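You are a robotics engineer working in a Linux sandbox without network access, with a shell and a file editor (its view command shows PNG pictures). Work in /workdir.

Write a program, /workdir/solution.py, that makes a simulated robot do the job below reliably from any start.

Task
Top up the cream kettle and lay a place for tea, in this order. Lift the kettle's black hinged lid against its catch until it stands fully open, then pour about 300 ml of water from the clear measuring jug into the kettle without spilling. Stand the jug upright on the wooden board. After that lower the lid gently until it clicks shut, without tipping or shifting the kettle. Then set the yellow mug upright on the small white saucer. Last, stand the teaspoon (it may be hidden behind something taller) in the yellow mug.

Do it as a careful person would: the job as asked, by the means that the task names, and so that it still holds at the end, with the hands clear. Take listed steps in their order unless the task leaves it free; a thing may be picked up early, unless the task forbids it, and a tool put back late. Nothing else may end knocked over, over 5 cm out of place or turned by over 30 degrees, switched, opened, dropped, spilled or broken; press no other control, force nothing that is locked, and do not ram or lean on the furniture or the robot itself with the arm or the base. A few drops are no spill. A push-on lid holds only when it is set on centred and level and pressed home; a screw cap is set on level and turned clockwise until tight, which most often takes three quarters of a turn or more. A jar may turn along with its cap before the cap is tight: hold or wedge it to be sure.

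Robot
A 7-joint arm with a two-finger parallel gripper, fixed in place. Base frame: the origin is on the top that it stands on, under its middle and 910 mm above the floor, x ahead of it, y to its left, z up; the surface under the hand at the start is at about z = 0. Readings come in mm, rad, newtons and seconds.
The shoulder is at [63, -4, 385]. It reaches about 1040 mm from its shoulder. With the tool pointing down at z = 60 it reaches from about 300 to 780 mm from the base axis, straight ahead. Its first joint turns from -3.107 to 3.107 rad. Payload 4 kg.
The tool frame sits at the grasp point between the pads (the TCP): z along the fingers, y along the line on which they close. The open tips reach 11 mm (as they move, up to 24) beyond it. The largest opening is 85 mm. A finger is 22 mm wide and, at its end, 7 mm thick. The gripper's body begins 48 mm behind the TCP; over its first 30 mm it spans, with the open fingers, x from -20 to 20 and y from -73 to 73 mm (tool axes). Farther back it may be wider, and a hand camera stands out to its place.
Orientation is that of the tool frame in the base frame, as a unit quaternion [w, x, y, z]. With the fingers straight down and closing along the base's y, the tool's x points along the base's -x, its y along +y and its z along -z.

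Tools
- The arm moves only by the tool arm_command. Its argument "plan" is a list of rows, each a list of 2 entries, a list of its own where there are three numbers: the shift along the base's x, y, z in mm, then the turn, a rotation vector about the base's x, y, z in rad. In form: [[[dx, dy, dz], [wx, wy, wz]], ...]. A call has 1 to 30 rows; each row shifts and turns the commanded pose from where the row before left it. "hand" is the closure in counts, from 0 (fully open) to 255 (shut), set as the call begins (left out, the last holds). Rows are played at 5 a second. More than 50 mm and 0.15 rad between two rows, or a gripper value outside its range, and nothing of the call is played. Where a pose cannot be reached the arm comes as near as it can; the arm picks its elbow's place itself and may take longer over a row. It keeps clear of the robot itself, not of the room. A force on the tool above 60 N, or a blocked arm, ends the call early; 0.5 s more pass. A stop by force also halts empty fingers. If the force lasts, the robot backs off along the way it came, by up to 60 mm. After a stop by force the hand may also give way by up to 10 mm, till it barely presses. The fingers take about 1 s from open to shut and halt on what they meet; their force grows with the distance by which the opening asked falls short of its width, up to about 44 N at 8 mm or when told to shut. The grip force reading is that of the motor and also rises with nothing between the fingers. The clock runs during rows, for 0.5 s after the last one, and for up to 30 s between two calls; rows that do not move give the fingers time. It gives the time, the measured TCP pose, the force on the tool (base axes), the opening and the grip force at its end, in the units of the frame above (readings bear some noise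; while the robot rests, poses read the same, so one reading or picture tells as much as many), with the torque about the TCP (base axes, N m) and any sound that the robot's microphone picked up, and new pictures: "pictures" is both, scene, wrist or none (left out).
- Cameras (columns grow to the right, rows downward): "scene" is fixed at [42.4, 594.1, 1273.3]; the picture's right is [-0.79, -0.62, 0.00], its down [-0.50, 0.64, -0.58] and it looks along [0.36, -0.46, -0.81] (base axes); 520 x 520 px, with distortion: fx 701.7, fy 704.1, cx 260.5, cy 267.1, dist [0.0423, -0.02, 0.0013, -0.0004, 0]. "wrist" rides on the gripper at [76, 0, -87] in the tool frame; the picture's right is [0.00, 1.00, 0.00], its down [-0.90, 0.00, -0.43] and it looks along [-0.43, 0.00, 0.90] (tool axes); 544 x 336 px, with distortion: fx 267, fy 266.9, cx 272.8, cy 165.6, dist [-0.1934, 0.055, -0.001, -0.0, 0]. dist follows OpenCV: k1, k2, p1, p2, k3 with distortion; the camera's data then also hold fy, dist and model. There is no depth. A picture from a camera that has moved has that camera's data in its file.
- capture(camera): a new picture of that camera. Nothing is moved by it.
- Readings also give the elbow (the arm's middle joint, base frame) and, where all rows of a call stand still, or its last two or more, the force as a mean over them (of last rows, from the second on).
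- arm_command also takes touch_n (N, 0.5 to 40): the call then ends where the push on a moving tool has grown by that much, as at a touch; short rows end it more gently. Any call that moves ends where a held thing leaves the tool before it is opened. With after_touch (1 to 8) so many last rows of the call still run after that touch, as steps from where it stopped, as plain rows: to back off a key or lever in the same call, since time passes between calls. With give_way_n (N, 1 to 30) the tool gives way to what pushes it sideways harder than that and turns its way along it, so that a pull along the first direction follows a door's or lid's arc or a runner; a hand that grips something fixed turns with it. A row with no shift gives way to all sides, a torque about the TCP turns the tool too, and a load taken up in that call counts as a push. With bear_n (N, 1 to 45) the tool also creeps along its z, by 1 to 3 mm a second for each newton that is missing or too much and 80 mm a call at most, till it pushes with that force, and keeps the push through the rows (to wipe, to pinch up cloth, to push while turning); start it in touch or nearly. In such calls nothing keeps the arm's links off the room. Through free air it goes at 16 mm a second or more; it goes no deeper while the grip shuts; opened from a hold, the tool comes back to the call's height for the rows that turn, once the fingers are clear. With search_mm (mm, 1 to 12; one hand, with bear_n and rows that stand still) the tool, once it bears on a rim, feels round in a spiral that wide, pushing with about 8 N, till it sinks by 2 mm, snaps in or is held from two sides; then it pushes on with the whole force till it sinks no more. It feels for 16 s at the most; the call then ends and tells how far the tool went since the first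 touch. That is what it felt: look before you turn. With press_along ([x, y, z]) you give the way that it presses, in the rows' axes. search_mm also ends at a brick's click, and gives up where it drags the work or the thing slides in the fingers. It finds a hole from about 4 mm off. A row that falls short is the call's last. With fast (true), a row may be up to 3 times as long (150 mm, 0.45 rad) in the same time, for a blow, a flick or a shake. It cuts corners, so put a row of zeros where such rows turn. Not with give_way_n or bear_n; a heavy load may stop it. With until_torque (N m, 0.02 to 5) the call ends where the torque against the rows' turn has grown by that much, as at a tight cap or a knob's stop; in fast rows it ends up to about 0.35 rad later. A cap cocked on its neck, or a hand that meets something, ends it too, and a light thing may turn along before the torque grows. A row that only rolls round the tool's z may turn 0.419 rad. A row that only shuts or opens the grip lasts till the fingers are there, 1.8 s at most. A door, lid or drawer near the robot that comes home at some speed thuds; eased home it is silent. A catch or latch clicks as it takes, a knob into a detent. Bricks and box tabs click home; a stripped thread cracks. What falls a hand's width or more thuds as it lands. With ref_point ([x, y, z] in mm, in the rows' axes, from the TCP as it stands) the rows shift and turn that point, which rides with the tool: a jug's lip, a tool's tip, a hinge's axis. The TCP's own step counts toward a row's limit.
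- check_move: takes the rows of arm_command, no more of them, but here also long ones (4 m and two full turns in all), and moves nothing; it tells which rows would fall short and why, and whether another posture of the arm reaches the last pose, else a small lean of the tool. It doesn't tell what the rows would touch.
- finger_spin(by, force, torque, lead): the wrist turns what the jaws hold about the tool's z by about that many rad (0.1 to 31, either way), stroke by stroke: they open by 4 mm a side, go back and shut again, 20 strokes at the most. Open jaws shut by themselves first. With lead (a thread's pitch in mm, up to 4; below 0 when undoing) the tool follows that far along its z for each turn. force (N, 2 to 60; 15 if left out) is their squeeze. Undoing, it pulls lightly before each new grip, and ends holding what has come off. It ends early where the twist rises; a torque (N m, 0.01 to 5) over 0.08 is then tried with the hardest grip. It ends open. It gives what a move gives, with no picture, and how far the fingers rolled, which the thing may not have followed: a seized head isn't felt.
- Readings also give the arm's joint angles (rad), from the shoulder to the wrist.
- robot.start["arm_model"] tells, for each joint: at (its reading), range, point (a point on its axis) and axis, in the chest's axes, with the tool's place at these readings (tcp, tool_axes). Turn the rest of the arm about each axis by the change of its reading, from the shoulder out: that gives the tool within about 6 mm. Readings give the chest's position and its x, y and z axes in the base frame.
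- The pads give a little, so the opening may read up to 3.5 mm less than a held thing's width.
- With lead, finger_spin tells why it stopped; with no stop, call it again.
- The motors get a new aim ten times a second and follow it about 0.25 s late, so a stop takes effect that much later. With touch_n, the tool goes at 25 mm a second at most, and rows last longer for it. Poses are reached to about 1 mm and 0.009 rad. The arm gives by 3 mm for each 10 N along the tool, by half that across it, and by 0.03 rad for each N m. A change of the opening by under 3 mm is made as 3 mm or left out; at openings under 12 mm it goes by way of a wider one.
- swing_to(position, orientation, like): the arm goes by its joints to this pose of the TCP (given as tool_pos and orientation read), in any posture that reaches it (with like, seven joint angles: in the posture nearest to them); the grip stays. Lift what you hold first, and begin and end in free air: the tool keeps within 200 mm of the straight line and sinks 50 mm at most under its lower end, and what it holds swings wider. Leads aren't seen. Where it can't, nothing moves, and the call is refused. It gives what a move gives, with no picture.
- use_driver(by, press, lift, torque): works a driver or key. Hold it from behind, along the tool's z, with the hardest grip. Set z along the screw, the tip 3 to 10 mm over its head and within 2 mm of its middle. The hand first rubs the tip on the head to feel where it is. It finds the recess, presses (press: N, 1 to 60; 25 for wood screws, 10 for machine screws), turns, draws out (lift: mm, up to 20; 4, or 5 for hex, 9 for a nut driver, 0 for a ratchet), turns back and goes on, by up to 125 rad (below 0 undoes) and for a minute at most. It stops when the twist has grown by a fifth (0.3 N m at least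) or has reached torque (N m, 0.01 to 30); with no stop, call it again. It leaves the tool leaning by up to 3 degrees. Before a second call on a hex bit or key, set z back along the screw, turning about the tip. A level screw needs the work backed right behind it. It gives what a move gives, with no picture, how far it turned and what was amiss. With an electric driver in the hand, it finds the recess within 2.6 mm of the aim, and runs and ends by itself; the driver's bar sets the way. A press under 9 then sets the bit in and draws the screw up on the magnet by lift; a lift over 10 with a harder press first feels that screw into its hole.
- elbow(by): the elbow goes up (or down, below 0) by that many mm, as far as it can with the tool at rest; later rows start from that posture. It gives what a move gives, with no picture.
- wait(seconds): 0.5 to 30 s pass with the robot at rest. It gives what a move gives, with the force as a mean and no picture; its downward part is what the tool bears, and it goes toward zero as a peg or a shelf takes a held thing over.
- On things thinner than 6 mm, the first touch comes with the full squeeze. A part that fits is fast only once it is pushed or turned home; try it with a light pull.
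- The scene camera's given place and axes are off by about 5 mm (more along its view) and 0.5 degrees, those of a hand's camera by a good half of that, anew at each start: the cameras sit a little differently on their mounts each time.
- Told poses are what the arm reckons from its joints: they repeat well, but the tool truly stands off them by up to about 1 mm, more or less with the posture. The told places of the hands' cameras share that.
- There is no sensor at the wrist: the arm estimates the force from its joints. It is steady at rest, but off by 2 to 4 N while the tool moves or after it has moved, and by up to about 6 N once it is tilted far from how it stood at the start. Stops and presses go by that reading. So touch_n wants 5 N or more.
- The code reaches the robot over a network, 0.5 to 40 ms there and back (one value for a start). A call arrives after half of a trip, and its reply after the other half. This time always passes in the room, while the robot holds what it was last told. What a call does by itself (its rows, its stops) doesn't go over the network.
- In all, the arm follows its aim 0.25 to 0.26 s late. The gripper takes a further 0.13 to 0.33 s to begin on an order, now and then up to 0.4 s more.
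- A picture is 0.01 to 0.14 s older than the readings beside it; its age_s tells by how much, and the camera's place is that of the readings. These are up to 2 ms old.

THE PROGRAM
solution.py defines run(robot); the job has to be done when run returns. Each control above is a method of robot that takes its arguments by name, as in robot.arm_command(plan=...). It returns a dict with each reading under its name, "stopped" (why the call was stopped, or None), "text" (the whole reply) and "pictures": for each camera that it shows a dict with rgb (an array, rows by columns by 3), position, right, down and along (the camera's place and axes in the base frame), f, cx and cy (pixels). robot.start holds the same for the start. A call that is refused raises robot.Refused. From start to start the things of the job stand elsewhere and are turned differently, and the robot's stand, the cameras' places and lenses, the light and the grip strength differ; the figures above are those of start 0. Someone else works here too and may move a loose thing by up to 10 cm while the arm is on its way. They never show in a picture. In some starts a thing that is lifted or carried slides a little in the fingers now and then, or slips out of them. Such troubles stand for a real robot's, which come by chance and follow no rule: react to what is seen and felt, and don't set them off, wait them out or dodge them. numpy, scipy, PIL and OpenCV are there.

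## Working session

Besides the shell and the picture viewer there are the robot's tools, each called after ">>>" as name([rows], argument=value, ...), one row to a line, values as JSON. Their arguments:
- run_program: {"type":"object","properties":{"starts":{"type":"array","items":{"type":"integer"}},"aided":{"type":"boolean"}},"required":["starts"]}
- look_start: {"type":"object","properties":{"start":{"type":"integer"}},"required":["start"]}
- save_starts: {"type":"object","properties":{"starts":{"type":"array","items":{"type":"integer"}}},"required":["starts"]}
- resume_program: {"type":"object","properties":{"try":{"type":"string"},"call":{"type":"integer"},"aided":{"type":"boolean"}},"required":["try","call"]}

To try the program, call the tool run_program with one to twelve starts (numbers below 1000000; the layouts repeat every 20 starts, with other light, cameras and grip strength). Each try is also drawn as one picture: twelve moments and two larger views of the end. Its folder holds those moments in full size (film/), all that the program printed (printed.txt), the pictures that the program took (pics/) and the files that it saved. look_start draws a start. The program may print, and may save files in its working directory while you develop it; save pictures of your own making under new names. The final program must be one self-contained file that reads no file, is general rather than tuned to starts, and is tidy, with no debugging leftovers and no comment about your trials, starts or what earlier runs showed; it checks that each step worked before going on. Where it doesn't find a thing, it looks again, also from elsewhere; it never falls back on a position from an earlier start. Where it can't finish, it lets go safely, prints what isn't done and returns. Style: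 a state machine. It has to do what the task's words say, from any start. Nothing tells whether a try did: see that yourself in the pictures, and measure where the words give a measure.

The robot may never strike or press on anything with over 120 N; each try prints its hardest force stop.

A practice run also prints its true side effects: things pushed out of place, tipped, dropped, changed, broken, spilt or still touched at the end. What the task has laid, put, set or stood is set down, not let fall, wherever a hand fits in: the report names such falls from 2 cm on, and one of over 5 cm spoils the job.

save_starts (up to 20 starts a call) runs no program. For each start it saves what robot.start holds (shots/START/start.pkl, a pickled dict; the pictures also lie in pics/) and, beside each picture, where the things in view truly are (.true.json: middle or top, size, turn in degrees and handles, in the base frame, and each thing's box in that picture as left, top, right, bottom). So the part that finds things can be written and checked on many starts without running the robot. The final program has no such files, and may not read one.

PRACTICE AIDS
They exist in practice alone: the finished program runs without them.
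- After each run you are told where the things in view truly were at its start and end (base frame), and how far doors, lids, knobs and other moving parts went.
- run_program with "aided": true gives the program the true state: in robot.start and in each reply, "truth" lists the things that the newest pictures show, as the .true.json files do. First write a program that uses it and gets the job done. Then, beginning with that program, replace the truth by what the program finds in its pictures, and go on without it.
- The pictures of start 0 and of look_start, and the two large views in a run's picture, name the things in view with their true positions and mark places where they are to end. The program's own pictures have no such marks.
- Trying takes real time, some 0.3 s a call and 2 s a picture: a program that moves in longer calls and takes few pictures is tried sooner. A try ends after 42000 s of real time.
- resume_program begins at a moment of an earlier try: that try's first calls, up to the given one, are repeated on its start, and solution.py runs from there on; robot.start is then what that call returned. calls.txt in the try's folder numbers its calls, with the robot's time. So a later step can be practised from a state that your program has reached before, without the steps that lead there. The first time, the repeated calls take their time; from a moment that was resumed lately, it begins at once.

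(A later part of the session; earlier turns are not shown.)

```bash
cd /workdir; cat src/35_sight.py src/36_shapes.py
```

```text
# ---------------------------------------------------------------- seeing

class Outline:
    """Edges in space, as probes: each a point, a point along the edge and a point outside it.

    The shade tells how the inside of an edge differs from its outside. The edge of a thin rod
    shows beside its probe, by the rod's radius.
    """

    def __init__(self, probes, shades, beside=0.0):
        self.probes = np.asarray(probes, float)
        self.shades, self.beside = np.broadcast_to(shades, len(probes)), np.broadcast_to(beside, len(probes))

    def __add__(self, other):
        return Outline(np.r_[self.probes, other.probes], np.r_[self.shades, other.shades], np.r_[self.beside, other.beside])

    def at(self, pose):
        return Outline(apply(pose, self.probes), self.shades, self.beside)

    def mirrored(self):
        return self + self.at(np.diag([1.0, -1, 1, 1]))


DARKER, LIGHTER, WARMER, BLUER = range(4)
OPPOSITE = {DARKER: LIGHTER, WARMER: BLUER}
CELL = 3.0


def edge(corners, shade, count, up=Z):
    """An edge through the corners; seen from where up points, its inside is on the left."""
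    corners = np.asarray(corners, float)
    way = np.r_[0, np.cumsum(np.linalg.norm(np.diff(corners, axis=0), axis=1))]
    marks = (np.arange(count)[:, None] + [0.25, 0.5, 0.75]) * way[-1] / count
    points = np.stack([np.interp(marks, way, axis) for axis in corners.T], -1)
    point, along = points[:, 1], unit(points[:, 2] - points[:, 0])
    return Outline(np.stack([point, point + along, point + np.cross(along, up)], 1), shade)


def ring(radius, z, first=0, last=360):
    """Corners of a level circle, or of its arc between two angles in degrees."""
    angles = deg(np.linspace(first, last, 97))
    return np.c_[radius * np.cos(angles), radius * np.sin(angles), np.full(97, z)]


def silhouette(points, eye, shade, count):
    """The edge of a convex solid as an eye sees it."""
    rays, up = points - eye, unit(eye - points.mean(0))
    across = unit(np.cross([0.1, 0.2, 1], up))
    flat = (rays / -(rays @ up)[:, None]) @ np.c_[across, np.cross(up, across)]
    hull = cv2.convexHull(flat.astype(np.float32), returnPoints=False)[:, 0]
    return edge(points[np.r_[hull, hull[0]]], shade, count, up)


def nudge(change):
    """The pose for a shift (mm) and a small turn (degrees), six numbers."""
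    return shift(change[:3]) @ turn(deg(change[3:6]), 1)


class View:
    """A picture of the hand's camera, with the part that the gripper hides left out."""

    def __init__(self, picture, width):
        self.picture = picture
        self.told = shift(picture["position"])
        self.told[:3, :3] = Rotation.from_matrix(np.c_[picture["right"], picture["down"], picture["along"]]).as_matrix()
        self.width = width
        logs = np.log(picture["rgb"].astype(np.float32) + 12)
        light = cv2.GaussianBlur(logs.mean(2), (0, 0), 0.6)
        warm = cv2.GaussianBlur(logs[..., 0] - logs[..., 2], (0, 0), 0.8)
        self.fields = np.array([-light, light, warm, -warm])
        self.camera = self.tool = self.clear = None

    def seat(self, mount, correction):
        """Place the camera by its mount on the hand and the correction to that, and mask the gripper."""
        self.camera, self.tool = self.told @ correction, self.told @ np.linalg.inv(mount)
        self.clear = np.zeros(self.fields.shape[1:], np.uint8)
        self.clear[3:-3, 3:-3] = 1
        inner, tip = self.width / 2 - 1.5, tip_reach(self.width) + 1.5
        pad = [(x, inner + y, tip + z) for x in (-12, 12) for y, z in ((0, 0), (10, 0), (16, -18), (18, -41), (0, -41))]
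        links = [(x, inner + y, tip + z) for x in (-15, 19.5) for y, z in ((1, -47), (23, -47), (59, -82), (1, -82))]
        palm = [(x, y, -58) for x in (0, 30) for y in (0, 24)]
        for part, side in itertools.product((pad, links, palm), (1, -1)):
            self.hide(apply(self.tool, np.multiply(part, [1, side, 1])))
        return self

    def eye(self, place):
        """Where the camera is in the frame of a thing."""
        return apply(np.linalg.inv(place), self.camera[:3, 3])

    def hide(self, points):
        cv2.fillConvexPoly(self.clear, cv2.convexHull(self.project(points).astype(np.int32)), 0)

    def project(self, points):
        picture, (k1, k2, p1, p2, k3) = self.picture, self.picture["dist"]
        local = (points - self.camera[:3, 3]) @ self.camera[:3, :3]
        x, y = np.moveaxis(np.clip(local[..., :2] / np.maximum(local[..., 2:], 1e-3), -3, 3), -1, 0)
        r = x * x + y * y
        bend = 1 + r * (k1 + r * (k2 + r * k3))
        return np.stack([picture["f"] * (x * bend + 2 * p1 * x * y + p2 * (r + 2 * x * x)) + picture["cx"],
                         picture["fy"] * (y * bend + p1 * (r + 2 * y * y) + 2 * p2 * x * y) + picture["cy"]], -1)

    def shows(self, pixels):
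        return ndimage.map_coordinates(self.clear, np.moveaxis(pixels, -1, 0)[::-1], order=0) > 0

    def edges(self, outline, reach):
        """For each probe: its pixel and outward normal, how far off the best edge lies, and its contrast."""
        pixel, along, outside = np.moveaxis(self.project(outline.probes), 1, 0)
        normal = unit((along - pixel)[:, ::-1] * [1, -1] + 1e-9)
        normal *= np.where(np.sum(normal * (outside - pixel), 1) < 0, -1, 1)[:, None]
        steps = np.arange(-reach - 1.25, reach + 1.3, 0.25)
        scale = self.picture["f"] / np.linalg.norm(outline.probes[:, 0] - self.camera[:3, 3], axis=1)
        beside = np.sign(outline.beside) * np.hypot(outline.beside * scale, 1)
        spots = pixel[:, None] + (beside[:, None] + steps)[..., None] * normal[:, None]
        sideways = normal[:, None, ::-1] * [1, -1]
        layer = np.repeat(outline.shades[:, None], len(steps), 1)
        profile = sum(ndimage.map_coordinates(self.fields, [layer, *np.moveaxis(spots + k * sideways, -1, 0)[::-1]],
                                              order=1, mode="nearest") for k in (-1, 0, 1)) / 3
        drop = ndimage.gaussian_filter1d(profile[:, :-8] - profile[:, 8:], 1.5, axis=1, mode="nearest")
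        steps, row = steps[4:-4], np.arange(len(pixel))
        peaks = np.where((drop[:, 1:-1] > drop[:, :-2]) & (drop[:, 1:-1] >= drop[:, 2:]), drop[:, 1:-1], 0)
        best = np.argmax(peaks * np.exp(-(steps[1:-1] / reach) ** 2), 1)
        before, peak, after = (drop[row, best + k] for k in range(3))
        offset = steps[best + 1] + 0.125 * np.clip((after - before) / (2 * peak - before - after + 1e-9), -1, 1)
        contrast = np.where(self.shows(pixel), np.maximum(peaks[row, best], 0), np.nan)
        return pixel, normal, offset, contrast


def fit(view, shape, spread, reaches=(8, 5, 3, 2, 2), faint=0.04):
    """Lay an outline on the picture's edges. shape gives it for some numbers, which may stray by spread from zero.

    Gives the numbers and the share of the visible probes that then lie on an edge.
    """
    spread = np.asarray(spread, float)
    numbers = np.zeros(len(spread))
    for reach in reaches:
        pixel, normal, offset, contrast = view.edges(shape(numbers), reach)
        slopes = np.array([np.sum((view.project(shape(numbers + step).probes[:, 0]) - pixel) * normal, 1) / 0.01
                           for step in np.diag(0.01 * spread)]).T
        trust = np.nan_to_num(contrast ** 2 / (contrast ** 2 + faint ** 2))
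        change = np.zeros(len(spread))
        for slack in np.geomspace(reach, 0.5, 5):
            weight = trust / (1 + ((offset - slopes @ change) / slack) ** 2) ** 2
            change = np.linalg.solve((slopes.T * weight) @ slopes + np.eye(len(spread)),
                                     (slopes.T * weight) @ offset - numbers / spread)
        numbers = numbers + change * spread
    return numbers, agreement(view, shape(numbers), faint)


def agreement(view, outline, faint):
    """The share of the outline's visible probes that lie on an edge of the picture."""
    pixel, _, offset, contrast = view.edges(outline, 3)
    slack = 1 + 0.7 * np.linalg.norm(view.project(outline.probes[:, 2]) - pixel, axis=1)
    return np.sum((np.abs(offset) < slack) & (contrast > faint)) / max(np.isfinite(contrast).sum(), 0.5 * len(pixel))


def slopes_over(views, ground, shade, faint):
    """How clearly, and which way, the shade falls off over a level grid of points, as the mean of the views."""
    total, seen = np.zeros((2, *ground.shape[:2]), np.float32), np.zeros(ground.shape[:2], np.float32)
    for view in views:
        pixels = view.project(ground).astype(np.float32)
        blur = 0.5 * CELL * view.picture["f"] / max(view.camera[2, 3] - ground[0, 0, 2], 100)
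        field = cv2.remap(cv2.GaussianBlur(view.fields[shade], (0, 0), blur), pixels, None, cv2.INTER_LINEAR)
        clear = cv2.erode(cv2.remap(view.clear, pixels, None, cv2.INTER_NEAREST), np.ones((3, 3)))
        slope = 2 * np.array(np.gradient(field)[::-1])
        total -= clear * slope / np.sqrt(cv2.dilate(np.sum(slope ** 2, 0), np.ones((5, 5))) + faint ** 2)
        seen += clear
    return total / (seen + 0.1 * len(views))


def search(views, thing, centre, span):
    """The likeliest poses of a thing within span of centre, best first.

    A pose scores well only where each of the thing's parts has its edges in the pictures.
    """
    border = int(max(np.abs(part.probes[..., :2]).max() for part in thing.parts) * 1.5 / CELL)
    size = 2 * int(span / CELL) + 1
    marks = (np.arange(size + 2 * border) - border - size // 2) * CELL
    ground = np.stack(np.meshgrid(centre[0] + marks, centre[1] + marks, centre[2:3]), -1)[:, :, 0]
    slopes = [{shade: slopes_over(views, ground + part.probes[:, 0, 2].mean() * Z, shade, thing.faint)
               for shade in set(part.shades)} for part in thing.parts]
    best, yaws = np.zeros((size, size), np.float32), np.zeros((size, size))
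    for yaw in deg(np.arange(0, thing.period, thing.yaw_step)):
        score = 1
        for part, maps in zip(thing.parts, slopes):
            own = np.zeros((size, size), np.float32)
            for (point, _, outside), shade in zip(apply(turn(Z, yaw), part.probes), part.shades):
                i, j = np.round(point[1::-1] / CELL).astype(int) + border
                for slope, share in zip(maps[shade], outside - point):
                    own = cv2.scaleAdd(slope[i:i + size, j:j + size], share / len(part.shades), own)
            score = score * np.maximum(own, 0.02)
        yaws[score > best] = yaw
        best = np.maximum(best, score)
    best = best ** (1 / len(thing.parts))
    peaks = np.argwhere((best == ndimage.maximum_filter(best, int(80 / CELL))) & (best > 0.08))
    peaks = sorted(peaks.tolist(), key=lambda peak: -best[tuple(peak)])[:3]
    return [shift(ground[i + border, j + border]) @ turn(Z, yaws[i, j]) for i, j in peaks]


# The edges of the open fingers' pads in the tool frame, by which the camera's place on the hand is checked.
PADS = (edge([(7, 42.5, 10.6), (-8, 42.5, 10.6)], DARKER, 8, -Y)
        + edge([(-10.7, 42.5, 8), (-10.7, 42.5, -24)], DARKER, 12, -Y)
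        + edge([(10.8, 43.9, -24), (10.8, 43.9, 8)], LIGHTER, 12, -X)
        + edge([(10.8, 49.1, 0), (10.8, 49.1, -24)], LIGHTER, 10, -X)
        + edge([(10.8, 48, -26.5), (10.8, 45, -26.5)], LIGHTER, 4, -X)).mirrored()


@dataclass
class Thing:
    """How a thing looks and how much room it takes, in its own frame."""
    outline: Callable       # its exact edges as they show to an eye
    parts: list             # its parts' edges as they look from afar
    faint: float            # the contrast below which such an edge counts for little
    posts: list             # upright posts that cover it
    middle: tuple           # where to look at it,
    distance: float         # from how far
    tilt: float = 0         # and how many degrees off the vertical
    sure: float = 0.7       # the share of its edges that has to be seen
    yaw_step: float = 10    # degrees between the turns that are tried
    period: float = 360     # degrees after which it looks the same

    def laid_on(self, view, guess):
        """The place near the guess where its edges fit the view best, and the share of them that is seen there."""
        outline = self.outline(view.eye(guess))

        def moved(change):
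            return guess @ stand(*change[:2], deg(change[2]))
        numbers, share = fit(view, lambda change: outline.at(moved(change)), [5, 5, 8], faint=min(self.faint / 2, 0.05))
        return moved(numbers), share


def level(corners, z):
    return [(x, y, z) for x, y in corners]


def lid_turn(angle):
    return turn(Y, angle, LID_PIVOT)


def dark_line(corners, count, half_width):
    middle = edge(corners, DARKER, count).probes
    out = half_width * (middle[:, 2:] - middle[:, :1])
    return Outline(middle + out, DARKER) + Outline(middle - out, LIGHTER)


def rod(corners, shade, count, radius, up=Z):
    middle = edge(corners, shade, count, up).probes
    return Outline(middle, shade, radius) + Outline(middle, OPPOSITE[shade], -radius)


LID = edge(ring(59, 196, 15, 133), DARKER, 24).mirrored()
KETTLE_HANDLE = edge(level([(114, 10.8), (70, 10.8)], 183), DARKER, 12).mirrored()
KETTLE_SPOUT = edge(level([(-47, 32), (-60, 19), (-72, 8)], 196), DARKER, 5).mirrored()
KETTLE_OPENING = edge(ring(55, 196, 35, 130) + 0.8 * X, DARKER, 16).mirrored()
OPEN_SPOUT = edge(level([(-47, 28), (-60, 17), (-72, 8)], 196), DARKER, 5).mirrored()
JUG_ROUND = ring(58.6, 144, 0, 125)
JUG_SPOUT = [(-40, 42.3, 144), (-49.5, 31.4, 143.6), (-59, 19.5, 144.6), (-65.6, 10, 146.1), (-68.7, 3.6, 147.1), (-69.4, 0, 147.3)]
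BOARD_HALF = (edge(level([(129, -78), (129, 78)], BOARD_Z), WARMER, 10)
              + edge(level([(118, 89), (-118, 89)], BOARD_Z), WARMER, 14))
MUG_RIM = edge(ring(37.5, 95), BLUER, 32) + edge(ring(40, 93.5, 20, 340), WARMER, 24) + edge(ring(35.7, 95), DARKER, 16)
MUG_HANDLE = edge(level([(70, 6.6), (46, 7.2)], 74), WARMER, 6).mirrored()
SAUCER_RIM = edge(ring(75, 18), LIGHTER, 64)
SPOON_HANDLE = edge([(20, 2.2, 13), (0, 2.5, 10), (-30, 3.3, 4.5), (-64, 4, 1.5)], DARKER, 14).mirrored()
SPOON_BOWL = [edge(ring(1, 13, first, last) * [22.5, 13.8, 1] + [46.5, 0, 0], DARKER, 4).mirrored()
              for first, last in ((0, 50), (50, 120), (120, 160))]

LID_SOLID = np.concatenate([np.maximum(ring(radius, z), [-38.4, -99, 0]) for radius, z in
                            ((52.6, 193), (58.3, 198.2), (57.6, 201), (45, 204.7), (20, 206.5))])
JUG_RIM = (rod(JUG_ROUND, DARKER, 22, 0.85) + rod(JUG_SPOUT, DARKER, 14, 0.85)).mirrored()


def open_kettle_edges(eye):
    """The raised lid hides the opening from behind, and the handle from the front."""
    outline = silhouette(apply(lid_turn(LID_OPEN), LID_SOLID), eye, DARKER, 48)
    if eye[0] < 62 + 0.5 * abs(eye[1]):
        outline += KETTLE_OPENING + OPEN_SPOUT
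    if eye[0] > -30:
        outline += rod([(114, 0, 182), (84, 0, 182)], DARKER, 6, 10.5)
    return outline


def mug_edges(eye):
    """From aside, the mug's yellow shows only on the wall that faces the eye."""
    bearing, away = np.degrees(np.arctan2(eye[1], eye[0])), np.hypot(*eye[:2])
    if away < 60:
        return MUG_RIM + MUG_HANDLE
    half = np.degrees(np.arccos(39 / away))
    foot, top = (ring(radius, z, bearing - half, bearing + half) for radius, z in ((35.8, 3.4), (39.4, 88)))
    return (edge(ring(37.5, 95, bearing - 100, bearing + 100), BLUER, 32) + edge([top[0], *foot, top[-1]], WARMER, 40, unit(eye))
            + rod([(56, 0, 79), (65, 0, 76), (72, 0, 65), (72, 0, 50)], WARMER, 5, 6.5, Y))


KETTLE_POSTS = [(0, 0, 60, 198), (0, 0, 78, 90), (-62, 0, 18, 197), (85, 0, 12, 190), (105, 0, 12, 190),
                (128, 0, 12, 170), (55, -97, 22, 30)]

THINGS = {
    "kettle": Thing(lambda eye: LID + KETTLE_HANDLE + KETTLE_SPOUT, [LID + KETTLE_SPOUT, KETTLE_HANDLE], 0.3,
                    KETTLE_POSTS + [(-13, 0, 13, 227)], (30, 0, 197), 260, yaw_step=5),
    "jug": Thing(lambda eye: JUG_RIM,
                 [dark_line(JUG_ROUND[10:], 12, 3).mirrored(), dark_line(JUG_SPOUT[2:], 4, 3).mirrored()], 0.06,
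                 [(0, 0, 60, 146), (-58, 0, 14, 146), (88, 0, 14, 140)], (10, 0, 100), 280, tilt=30, yaw_step=5),
    "board": Thing(lambda eye: BOARD_HALF + BOARD_HALF.at(HALF_TURN), [BOARD_HALF, BOARD_HALF.at(HALF_TURN)], 0.2,
                   [(x, y, 36, BOARD_Z) for x in (-100, -50, 0, 50, 100) for y in (-60, 0, 60)],
                   (0, 0, BOARD_Z), 340, sure=0.6, yaw_step=3, period=180),
    "mug": Thing(mug_edges, [edge(ring(34.5, 95), BLUER, 24), edge(ring(42, 75), WARMER, 24), MUG_HANDLE],
                 0.25, [(0, 0, 40, 95), (62, 0, 16, 85)], (10, 0, 70), 260, sure=0.6),
    "saucer": Thing(lambda eye: SAUCER_RIM, [SAUCER_RIM], 0.04, [(0, 0, 75, 19)], (0, 0, 10), 300, period=1),
    "spoon": Thing(lambda eye: sum(SPOON_BOWL, SPOON_HANDLE), [SPOON_HANDLE] + SPOON_BOWL, 0.2,
                   [(x, 0, 22, 14) for x in (-50, -15, 20, 50)], (0, 0, 5), 310, sure=0.65, yaw_step=4),
}
OPEN_KETTLE = Thing(open_kettle_edges, [KETTLE_OPENING, OPEN_SPOUT], 0.3,
                    KETTLE_POSTS + [(57, y, 14, 304) for y in (-45, -22, 0, 22, 45)] + [(72, 0, 15, 290)],
                    (-10, 0, 197), 330, sure=0.6, yaw_step=5)


def water_line(z):
    radius = 46.2 + 0.081 * z
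    return edge(ring(radius, z), DARKER, 48) + edge(ring(radius + 0.8, z), BLUER, 48)
```

```bash
cd /workdir; cat dev/log.py dev/fake.py dev/b.sh dev/ed.py dev/wl.py dev/calls.py; nproc; ls
```

```text
# ---- dev logging (not part of the final program)
import pickle, sys, traceback
LOG, CALLS = [], []
MAXCALLS = 330
class Spy:
    def __init__(s, robot): s.r = robot; s.start = robot.start; s.Refused = robot.Refused; s.truth = None; s.n = 0
    def __getattr__(s, name):
        def call(**k):
            f = sys._getframe(1); st = []
            while f:
                if f.f_code.co_name not in ('run', '<module>', 'command', 'glide', 'go', 'call', 'snap', '<listcomp>', '<genexpr>', 'w') and 'self' in f.f_locals and isinstance(f.f_locals['self'], (Job, Eyes, Motion)):
                    nm = f.f_locals.get('name'); st.append(f.f_code.co_name + (':' + nm if isinstance(nm, str) else ''))
                f = f.f_back
            s.tag = '/'.join(st[::-1]); s.n += 1
            if s.n > MAXCALLS: raise RuntimeError('too many calls')
            r = getattr(s.r, name)(**k); s.truth = r.get('truth')
            if name == 'check_move':
                if 'short' in r['text']: print(s.n, s.tag, r['text'][:130])
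            elif name != 'capture':
                keys = ('time_s','tool_pos','orientation','ft_force','wrist_torque','width','grasp_force','joint angles','elbow','chest position','chest axes','mean force')
                note = [l for l in r['text'].split('\n') if l.split(':')[0] not in keys and l.strip()]
                CALLS.append(dict(n=s.n, tag=s.tag, name=name, rows=len(k.get('plan', [])), note=note, **{q: r[q] for q in ('time_s', 'tool_pos', 'ft_force', 'wrist_torque', 'width', 'grasp_force', 'joint angles', 'stopped')}))
            return r
        return call
def run(robot):
    spy = Spy(robot); job = Job(spy); e = job.eyes
    def hook(name):
        f = getattr(e, name)
        def w(*a):
            r = f(*a)
            if name == 'snap':
                LOG.append(dict(n=spy.n, tag=spy.tag, pic=r.picture, tool=job.motion.pose, width=job.motion.width, truth=spy.truth, mount=e.mount, cor=e.correction, places=dict(e.places), lid=e.lid, grip=job.grip, held=job.held, res=[]))
            else:
                LOG[-1]['res'].append((name, [x for x in a if not isinstance(x, View)], r))
            return r
        setattr(e, name, w)
    for name in ('snap', 'match', 'lid_angle', 'water_ml', 'grip_on', 'spoon_in_mug'):
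        if hasattr(e, name): hook(name)
    try:
        if 'SETUP' in globals(): SETUP(job, robot)
        job.run()
    except Exception: traceback.print_exc(limit=-3)
    finally:
        pickle.dump(LOG, open('log.pkl', 'wb')); pickle.dump(CALLS, open('calls.pkl', 'wb'))
        print('done', job.done, 't', job.motion.reading['time_s'], 'ml', [round(r[2]) for l in LOG for r in l['res'] if r[0] == 'water_ml'], 'lid', [round(float(np.degrees(r[2])), 1) for l in LOG for r in l['res'] if r[0] == 'lid_angle'])
# kinematic stand-in for the robot: checks the planning on all layouts. usage: fake.py FIRST LAST [jitter]
exec(open('/workdir/dev/off.py').read())
for f in sorted(glob.glob('/workdir/src/[4-9]*.py')): exec(open(f).read())
def clear(arm,q,posts,balls):
    poses, places, _ = arm.forward(q); t = np.linspace(0, 1, 6)[:, None]
    links = [places[:, None, a] * (1 - t) + places[:, None, b] * t for a, b in ((2, 3), (3, 5), (5, 6))]
    return room(np.concatenate(links + [balls[:, :3] @ poses[:, :3, :3].transpose(0, 2, 1) + poses[:, None, :3, 3]], 1),np.r_[np.full(18, LINK_RADIUS), balls[:, 3]],posts)
class Fake:
    class Refused(Exception): pass
    def __init__(s,st):
        s.start=st; s.arm=Arm(st); s.q=np.array(st['joint angles']); s.cmd=s.arm.forward(s.q[None])[0][0]; s.w=85.; s.t=0; s.swings=0; s.job=None; s.low=(1e9,''); s.bottle=None
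    def reply(s,stopped=None):
        p=s.arm.forward(s.q[None])[0][0]
        return {'tool_pos':p[:3,3],'orientation':np.roll(Rotation.from_matrix(p[:3,:3]).as_quat(),1),'joint angles':s.q.copy(),'width':s.w,'text':'click','stopped':stopped,'time_s':s.t,'ft_force':[0,0,0]}
    def arm_command(s,plan,pictures=None,hand=None,**k):
        assert len(plan)<=30
        if hand is not None: s.w=np.interp(hand,[0,100,200,255],[85,52.4,18.4,0]) if hand<255 else s.expect
        for d,w in plan:
            assert np.linalg.norm(d)<=50 and np.linalg.norm(w)<=.15
            s.cmd[:3,3]+=d; s.cmd[:3,:3]=Rotation.from_rotvec(w).as_matrix()@s.cmd[:3,:3]
            q,e=s.arm.settle(s.q[None],s.cmd[None],6); s.q=q[0]; s.t+=.2
            if s.bottle is not None:
                c=clear(s.arm,q,[(*s.bottle[:2,3],32,195)]+[(*apply(s.bottle,[-250,y,0])[:2],30,420) for y in(20,-40,-100,-160,-200)],s.job.motion.balls)[0]
                if c<s.low[0]: s.low=(round(c),s.job.state,s.cmd[:3,3].round(),s.cmd[:3,2].round(1))
            if e[0]>3: s.cmd=s.arm.forward(q)[0][0]; return s.reply('fell short %s'%s.q.round(1))
        s.t+=.5
        return s.reply()
    def check_move(s,plan): assert len(plan)<=30; return {'text':''}
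    def wait(s,seconds): s.t+=seconds; return s.reply()
    def swing_to(s,position,orientation,like):
        s.q=np.array(like); s.cmd=s.arm.forward(s.q[None])[0][0]; s.t+=8; s.swings+=1; return s.reply()
def trial(n,jit):
    rng=np.random.default_rng(n); T=layout(n); r=Fake(start(n%20)); r.bottle=T.pop('bottle',None)
    if r.bottle is None: r.bottle=stand(*(T['saucer'][:2,3]+[-609,-34]))
    if n%20==11: r.bottle=r.bottle@turn(Z,deg(35))
    if jit:
        for _ in range(100):
            k=rng.choice(list(T)); a=rng.uniform(0,7); P=shift([jit*np.cos(a),jit*np.sin(a),0])@T[k]@turn(Z,rng.uniform(-.5,.5)); b=cover(THINGS[k].posts)
            if room(apply(P,b[:,:3])[None],b[:,3],[(*apply(Q,[x,y,0])[:2],R,h) for m,Q in T.items() if m!=k for x,y,R,h in THINGS[m].posts])[0]>15: T[k]=P; break
    j=Job(r); r.job=j; e=j.eyes; notes=[]
    e.snap=lambda:type('V',(),dict(tool=np.eye(4),hide=lambda s,p:0))(); e.calibrate=lambda v:None; e.candidates=lambda n,v:[T[n]]
    e.match=lambda n,v,g,l=0:g[0]; globals()['search']=lambda *a:[]; e.grip_on=lambda n,g:g
    e.water_ml=lambda v:390 if j.water is None else j.water
    e.lid_angle=lambda v:LID_OPEN if e.lid<.5 else 0
    e.spoon_in_mug=lambda v:True
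    g0=j.grasp
    def grasp(name,options,opening,widths):
        r.expect=np.mean(widths); notes.append(f"{name}{options[0]['score']:.1f}" if options else name+'-'); return g0(name,options,opening,widths)
    j.grasp=grasp
    for nm in 'take_stock open_lid take_jug pour stand_jug check_jug shut_lid take_mug set_mug check_mug take_spoon stand_spoon check_spoon'.split():
        def wrapd(f=getattr(j,nm),nm=nm):
            def g(): j.state=nm; return f()
            g.__name__=nm; return g
        setattr(j,nm,wrapd())
    import io,contextlib; out=io.StringIO(); t0=time.time()
    with contextlib.redirect_stdout(out): j.run()
    return f"{n} done {j.done} t{r.t:.0f} cpu{time.time()-t0:.0f} sw{r.swings} bottle{r.low if r.low[0]<50 else ''} {' '.join(notes[:12])} {dict(Counter(out.getvalue().splitlines())) or ''}"
if __name__=='__main__':
    from multiprocessing import Pool
    jit=float(sys.argv[3]) if len(sys.argv)>3 else 0
    with Pool() as p:
        for l in p.starmap(trial,[(n,jit) for n in range(int(sys.argv[1]),int(sys.argv[2]))]): print(l)
#!/bin/sh
cd /workdir && cat src/*.py dev/log.py "$@" > solution.py && python3 -m pyflakes solution.py 2>/dev/null | head; python3 -m py_compile solution.py && rm -rf __pycache__
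def sub(f,a,b,n=1):
    f={'H':'src/10_head.py','A':'src/20_arm.py','O':'src/30_motion.py','V':'src/35_sight.py','S':'src/36_shapes.py','E':'src/40_eyes.py','M':'src/50_moves.py','J':'src/60_job.py'}.get(f,f)
    s=open(f).read(); assert a in s,(f,a); open(f,'w').write(s.replace(a,b) if n==0 else s.replace(a,b,n))
FILES={'H':'src/10_head.py','A':'src/20_arm.py','O':'src/30_motion.py','V':'src/35_sight.py','S':'src/36_shapes.py','E':'src/40_eyes.py','M':'src/50_moves.py','J':'src/60_job.py'}
def span(f,a,b,new):
    f=FILES.get(f,f); s=open(f).read(); i=s.index(a); j=s.index(b,i) if b else len(s); open(f,'w').write(s[:i]+new+s[j:])
exec(open('/workdir/dev/lg.py').read())
ims=[]
for run in sys.argv[1:]:
  k=0
  for l in logs(run):
    for f,a,r in l['res']:
        if f=='water_ml' and 'check' in l['tag'] or f=='water_ml' and k==0:
            k+=1
            P=[x for x in l['res'] if x[0]=='match'][-1][2]; z=np.interp(r,125*np.arange(9),JUG_MARKS)
            v=l['view']; c=v.project(apply(P,[0,0,50])).astype(int)
            b=np.pad(draw(v,[edge(ring(46.2+.081*z,z),0,24).at(P)],3),((300,300),(300,300),(0,0)))
            x0,y0=c[0]*3+300-170,c[1]*3+300-210
            im=np.ascontiguousarray(b[y0:y0+360,x0:x0+340]); cv2.putText(im,f"{run[4:]} {l['n']} {r:.0f} z{z:.1f}",(3,14),0,.5,(0,255,255),1); ims.append(im)
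mont(ims[:12],4,'view/a.png')
import sys,pickle,numpy as np
C=pickle.load(open(f'runs/{sys.argv[1]}/calls.pkl','rb')); a=int(sys.argv[2]) if len(sys.argv)>2 and sys.argv[2].isdigit() else 0; b=int(sys.argv[3]) if len(sys.argv)>3 else 10**6
pat=sys.argv[2] if len(sys.argv)>2 and not sys.argv[2].isdigit() else ''
for c in C:
    if a<=c['n']<=b and any(p in c['tag'] for p in pat.split('|')):
        print(c['n'],c['tag'].replace('/reach','')[-44:],c['name'][:1],c['rows'],'t%.0f'%c['time_s'],np.round(c['tool_pos']).astype(int).tolist(),'F',c['ft_force'],'w',c['width'],round(c['grasp_force']),(c['stopped'] or '')[:70],[n[:110] for n in c['note'] if 'allow' not in n and not n.startswith('stopped')] or '')
2
dev
pics
runs
shots
solution.py
src
start0
view
```

```bash
cd /workdir; cp -r src /tmp/src_bak2; python3 dev/calls.py 016_start31 shut_lid/swing | tail -22 | cut -c1-190; python3 dev/calls.py 016_start23 shut_lid/swing | tail -9 | cut -c1-190; cat dev/lg.py dev/pour.py
```

```text
241 shut_lid/swing_lid a 2 t465 [460, 363, 240] F [-2.1, -2.9, 8.0] w 23.6 24  
242 shut_lid/swing_lid a 2 t466 [459, 363, 240] F [-0.3, -1.1, 7.1] w 23.6 24  
243 shut_lid/swing_lid a 2 t467 [459, 363, 240] F [-1.6, -2.3, 9.2] w 23.6 24  
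244 shut_lid/swing_lid a 2 t468 [459, 364, 240] F [-0.7, -2.1, 10.0] w 23.6 23  
245 shut_lid/swing_lid a 2 t469 [458, 364, 240] F [0.8, -0.6, 10.6] w 23.6 24  
246 shut_lid/swing_lid/release/open_to a 3 t471 [459, 364, 239] F [-0.6, 1.0, 0.8] w 50.0 0  
247 shut_lid/swing_lid/release a 9 t474 [444, 317, 319] F [-1.2, -0.3, 0.5] w 49.7 0  
248 shut_lid/swing_lid/release/open_to a 3 t475 [444, 317, 320] F [-1.7, -0.4, 0.6] w 85.1 0  
255 shut_lid/swing_lid/grasp:kettle/travel a 13 t483 [461, 309, 326] F [0.0, -1.5, 1.1] w 85.1 0  
257 shut_lid/swing_lid/grasp:kettle/open_to a 3 t486 [461, 310, 326] F [-0.3, -1.0, 1.2] w 49.1 0  
258 shut_lid/swing_lid/grasp:kettle a 9 t490 [462, 363, 241] F [-1.4, 1.5, 0.9] w 49.1 0  
259 shut_lid/swing_lid/grasp:kettle/open_to a 3 t492 [461, 363, 241] F [-3.3, 0.0, 1.5] w 23.6 23  
260 shut_lid/swing_lid a 2 t493 [461, 364, 241] F [-3.2, 1.6, 1.6] w 23.6 23  
261 shut_lid/swing_lid a 4 t494 [460, 364, 240] F [-1.3, 1.2, 4.1] w 23.6 24  
262 shut_lid/swing_lid a 2 t495 [460, 364, 240] F [-2.7, 0.6, 5.9] w 23.6 24  
263 shut_lid/swing_lid a 2 t496 [460, 364, 240] F [-2.6, 0.8, 7.1] w 23.6 24  
264 shut_lid/swing_lid a 2 t497 [459, 364, 240] F [-1.6, -0.3, 9.0] w 23.6 24  
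265 shut_lid/swing_lid a 2 t498 [459, 365, 240] F [-0.6, -0.5, 11.0] w 23.6 24  
266 shut_lid/swing_lid a 2 t499 [458, 365, 240] F [-1.6, -1.2, 12.9] w 23.6 24  
267 shut_lid/swing_lid/release/open_to a 3 t501 [459, 365, 240] F [-1.6, 0.5, 1.8] w 49.7 0  
268 shut_lid/swing_lid/release a 9 t504 [445, 318, 320] F [-0.7, 0.7, 1.9] w 49.7 0  
269 shut_lid/swing_lid/release/open_to a 3 t506 [445, 318, 319] F [-1.2, 0.5, 1.7] w 85.1 0  
166 shut_lid/swing_lid a 4 t388 [625, -8, 241] F [-2.2, -3.5, 5.0] w 23.5 37  
167 shut_lid/swing_lid a 2 t389 [625, -8, 241] F [-0.9, -5.2, 6.0] w 23.5 37  
168 shut_lid/swing_lid a 2 t390 [625, -8, 240] F [0.0, -6.2, 5.9] w 23.5 37  
169 shut_lid/swing_lid a 2 t391 [625, -7, 240] F [-1.6, -5.8, 8.6] w 23.5 37  
170 shut_lid/swing_lid a 2 t392 [625, -7, 240] F [-1.0, -5.7, 10.9] w 23.5 37  
171 shut_lid/swing_lid a 2 t393 [625, -5, 237] F [2.2, -6.2, 5.5] w 23.5 37  ['heard: click']
172 shut_lid/swing_lid/release/open_to a 3 t395 [625, -5, 237] F [-2.2, -1.3, 1.5] w 49.7 0  
173 shut_lid/swing_lid/release a 9 t397 [596, 44, 318] F [-1.9, 0.0, 2.3] w 49.7 0  
174 shut_lid/swing_lid/release/open_to a 3 t399 [596, 44, 317] F [-1.6, -0.1, 3.1] w 85.3 0  
exec(open('/workdir/dev/data.py').read())
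for f in sorted(glob.glob('/workdir/src/[4-9]*.py')): exec(open(f).read())
def logs(run):
    L=pickle.load(open(f'/workdir/runs/{run}/log.pkl','rb'))
    for l in L:
        l['view']=View(l['pic'],l['width']).seat(l['mount'],L[-1]['cor']); l['T']={t['name']:t for t in l['truth'] or []}; l['poses']=poses_of(l['truth'] or [])
    return L
def six(M): return np.r_[M[:3,3],np.degrees(Rotation.from_matrix(M[:3,:3]).as_rotvec())].round(1)
def thing_of(l,n): return OPEN_KETTLE if n=='kettle' and l['lid']>.7 else THINGS[n]
def pic(l,k=1):
    o=[]
    for f,a,r in l['res']:
        if f=='match' and r is not None: o.append(thing_of(l,a[0]).outline(l['view'].eye(r)).at(r))
        if f=='grip_on': o.append(THINGS[a[0]].outline(l['view'].eye(l['view'].tool@np.linalg.inv(r))).at(l['view'].tool@np.linalg.inv(r)))
    im=draw(l['view'],o,k); cv2.putText(im,f"{l['n']} {l['tag']}",(3,12),0,.42,(0,255,255),1); return im
if __name__=='__main__' and sys.argv[0].endswith('lg.py'):
    pat=sys.argv[1].split('|'); ims=[]
    for run in sys.argv[3:]:
        for l in logs(run):
            if any(p==str(l['n']) if p.isdigit() else p in l['tag'] for p in pat):
                ims.append(pic(l))
                for f,a,r in l['res']:
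                    if f=='grip_on': print(run,l['n'],f,a[0],six(a[1]@np.linalg.inv(r)),{k:v for k,v in l['T'].get(NAMES[a[0]],{}).items() if k in('centre','tilt','yaw')},'est',apply(l['view'].tool@np.linalg.inv(r),[-OFF.get(NAMES[a[0]],0),0,{'jug':72.5,'mug':47.5}.get(a[0],7)]).round(),np.degrees(np.arccos((l['view'].tool@np.linalg.inv(r))[2,2])).round(1))
    mont(ims,int(sys.argv[2]),'view/a.png')
exec(open('/workdir/dev/lg.py').read())
for run in sys.argv[1:]:
    out=[]
    for l in logs(run):
        for f,a,r in l['res']:
            if f=='grip_on' and 'tip' in l['tag']:
                J=l['view'].tool@np.linalg.inv(r); t=np.degrees(np.arccos(J[2,2]))
                if t>60: out.append((l['n'],round(float(t),1),l['T'].get('measuring jug',{}).get('tilt'),'roll',round(float(np.degrees(J[2,1])),1)))
            if f=='water_ml': out.append(round(r))
    print(run,out)
```

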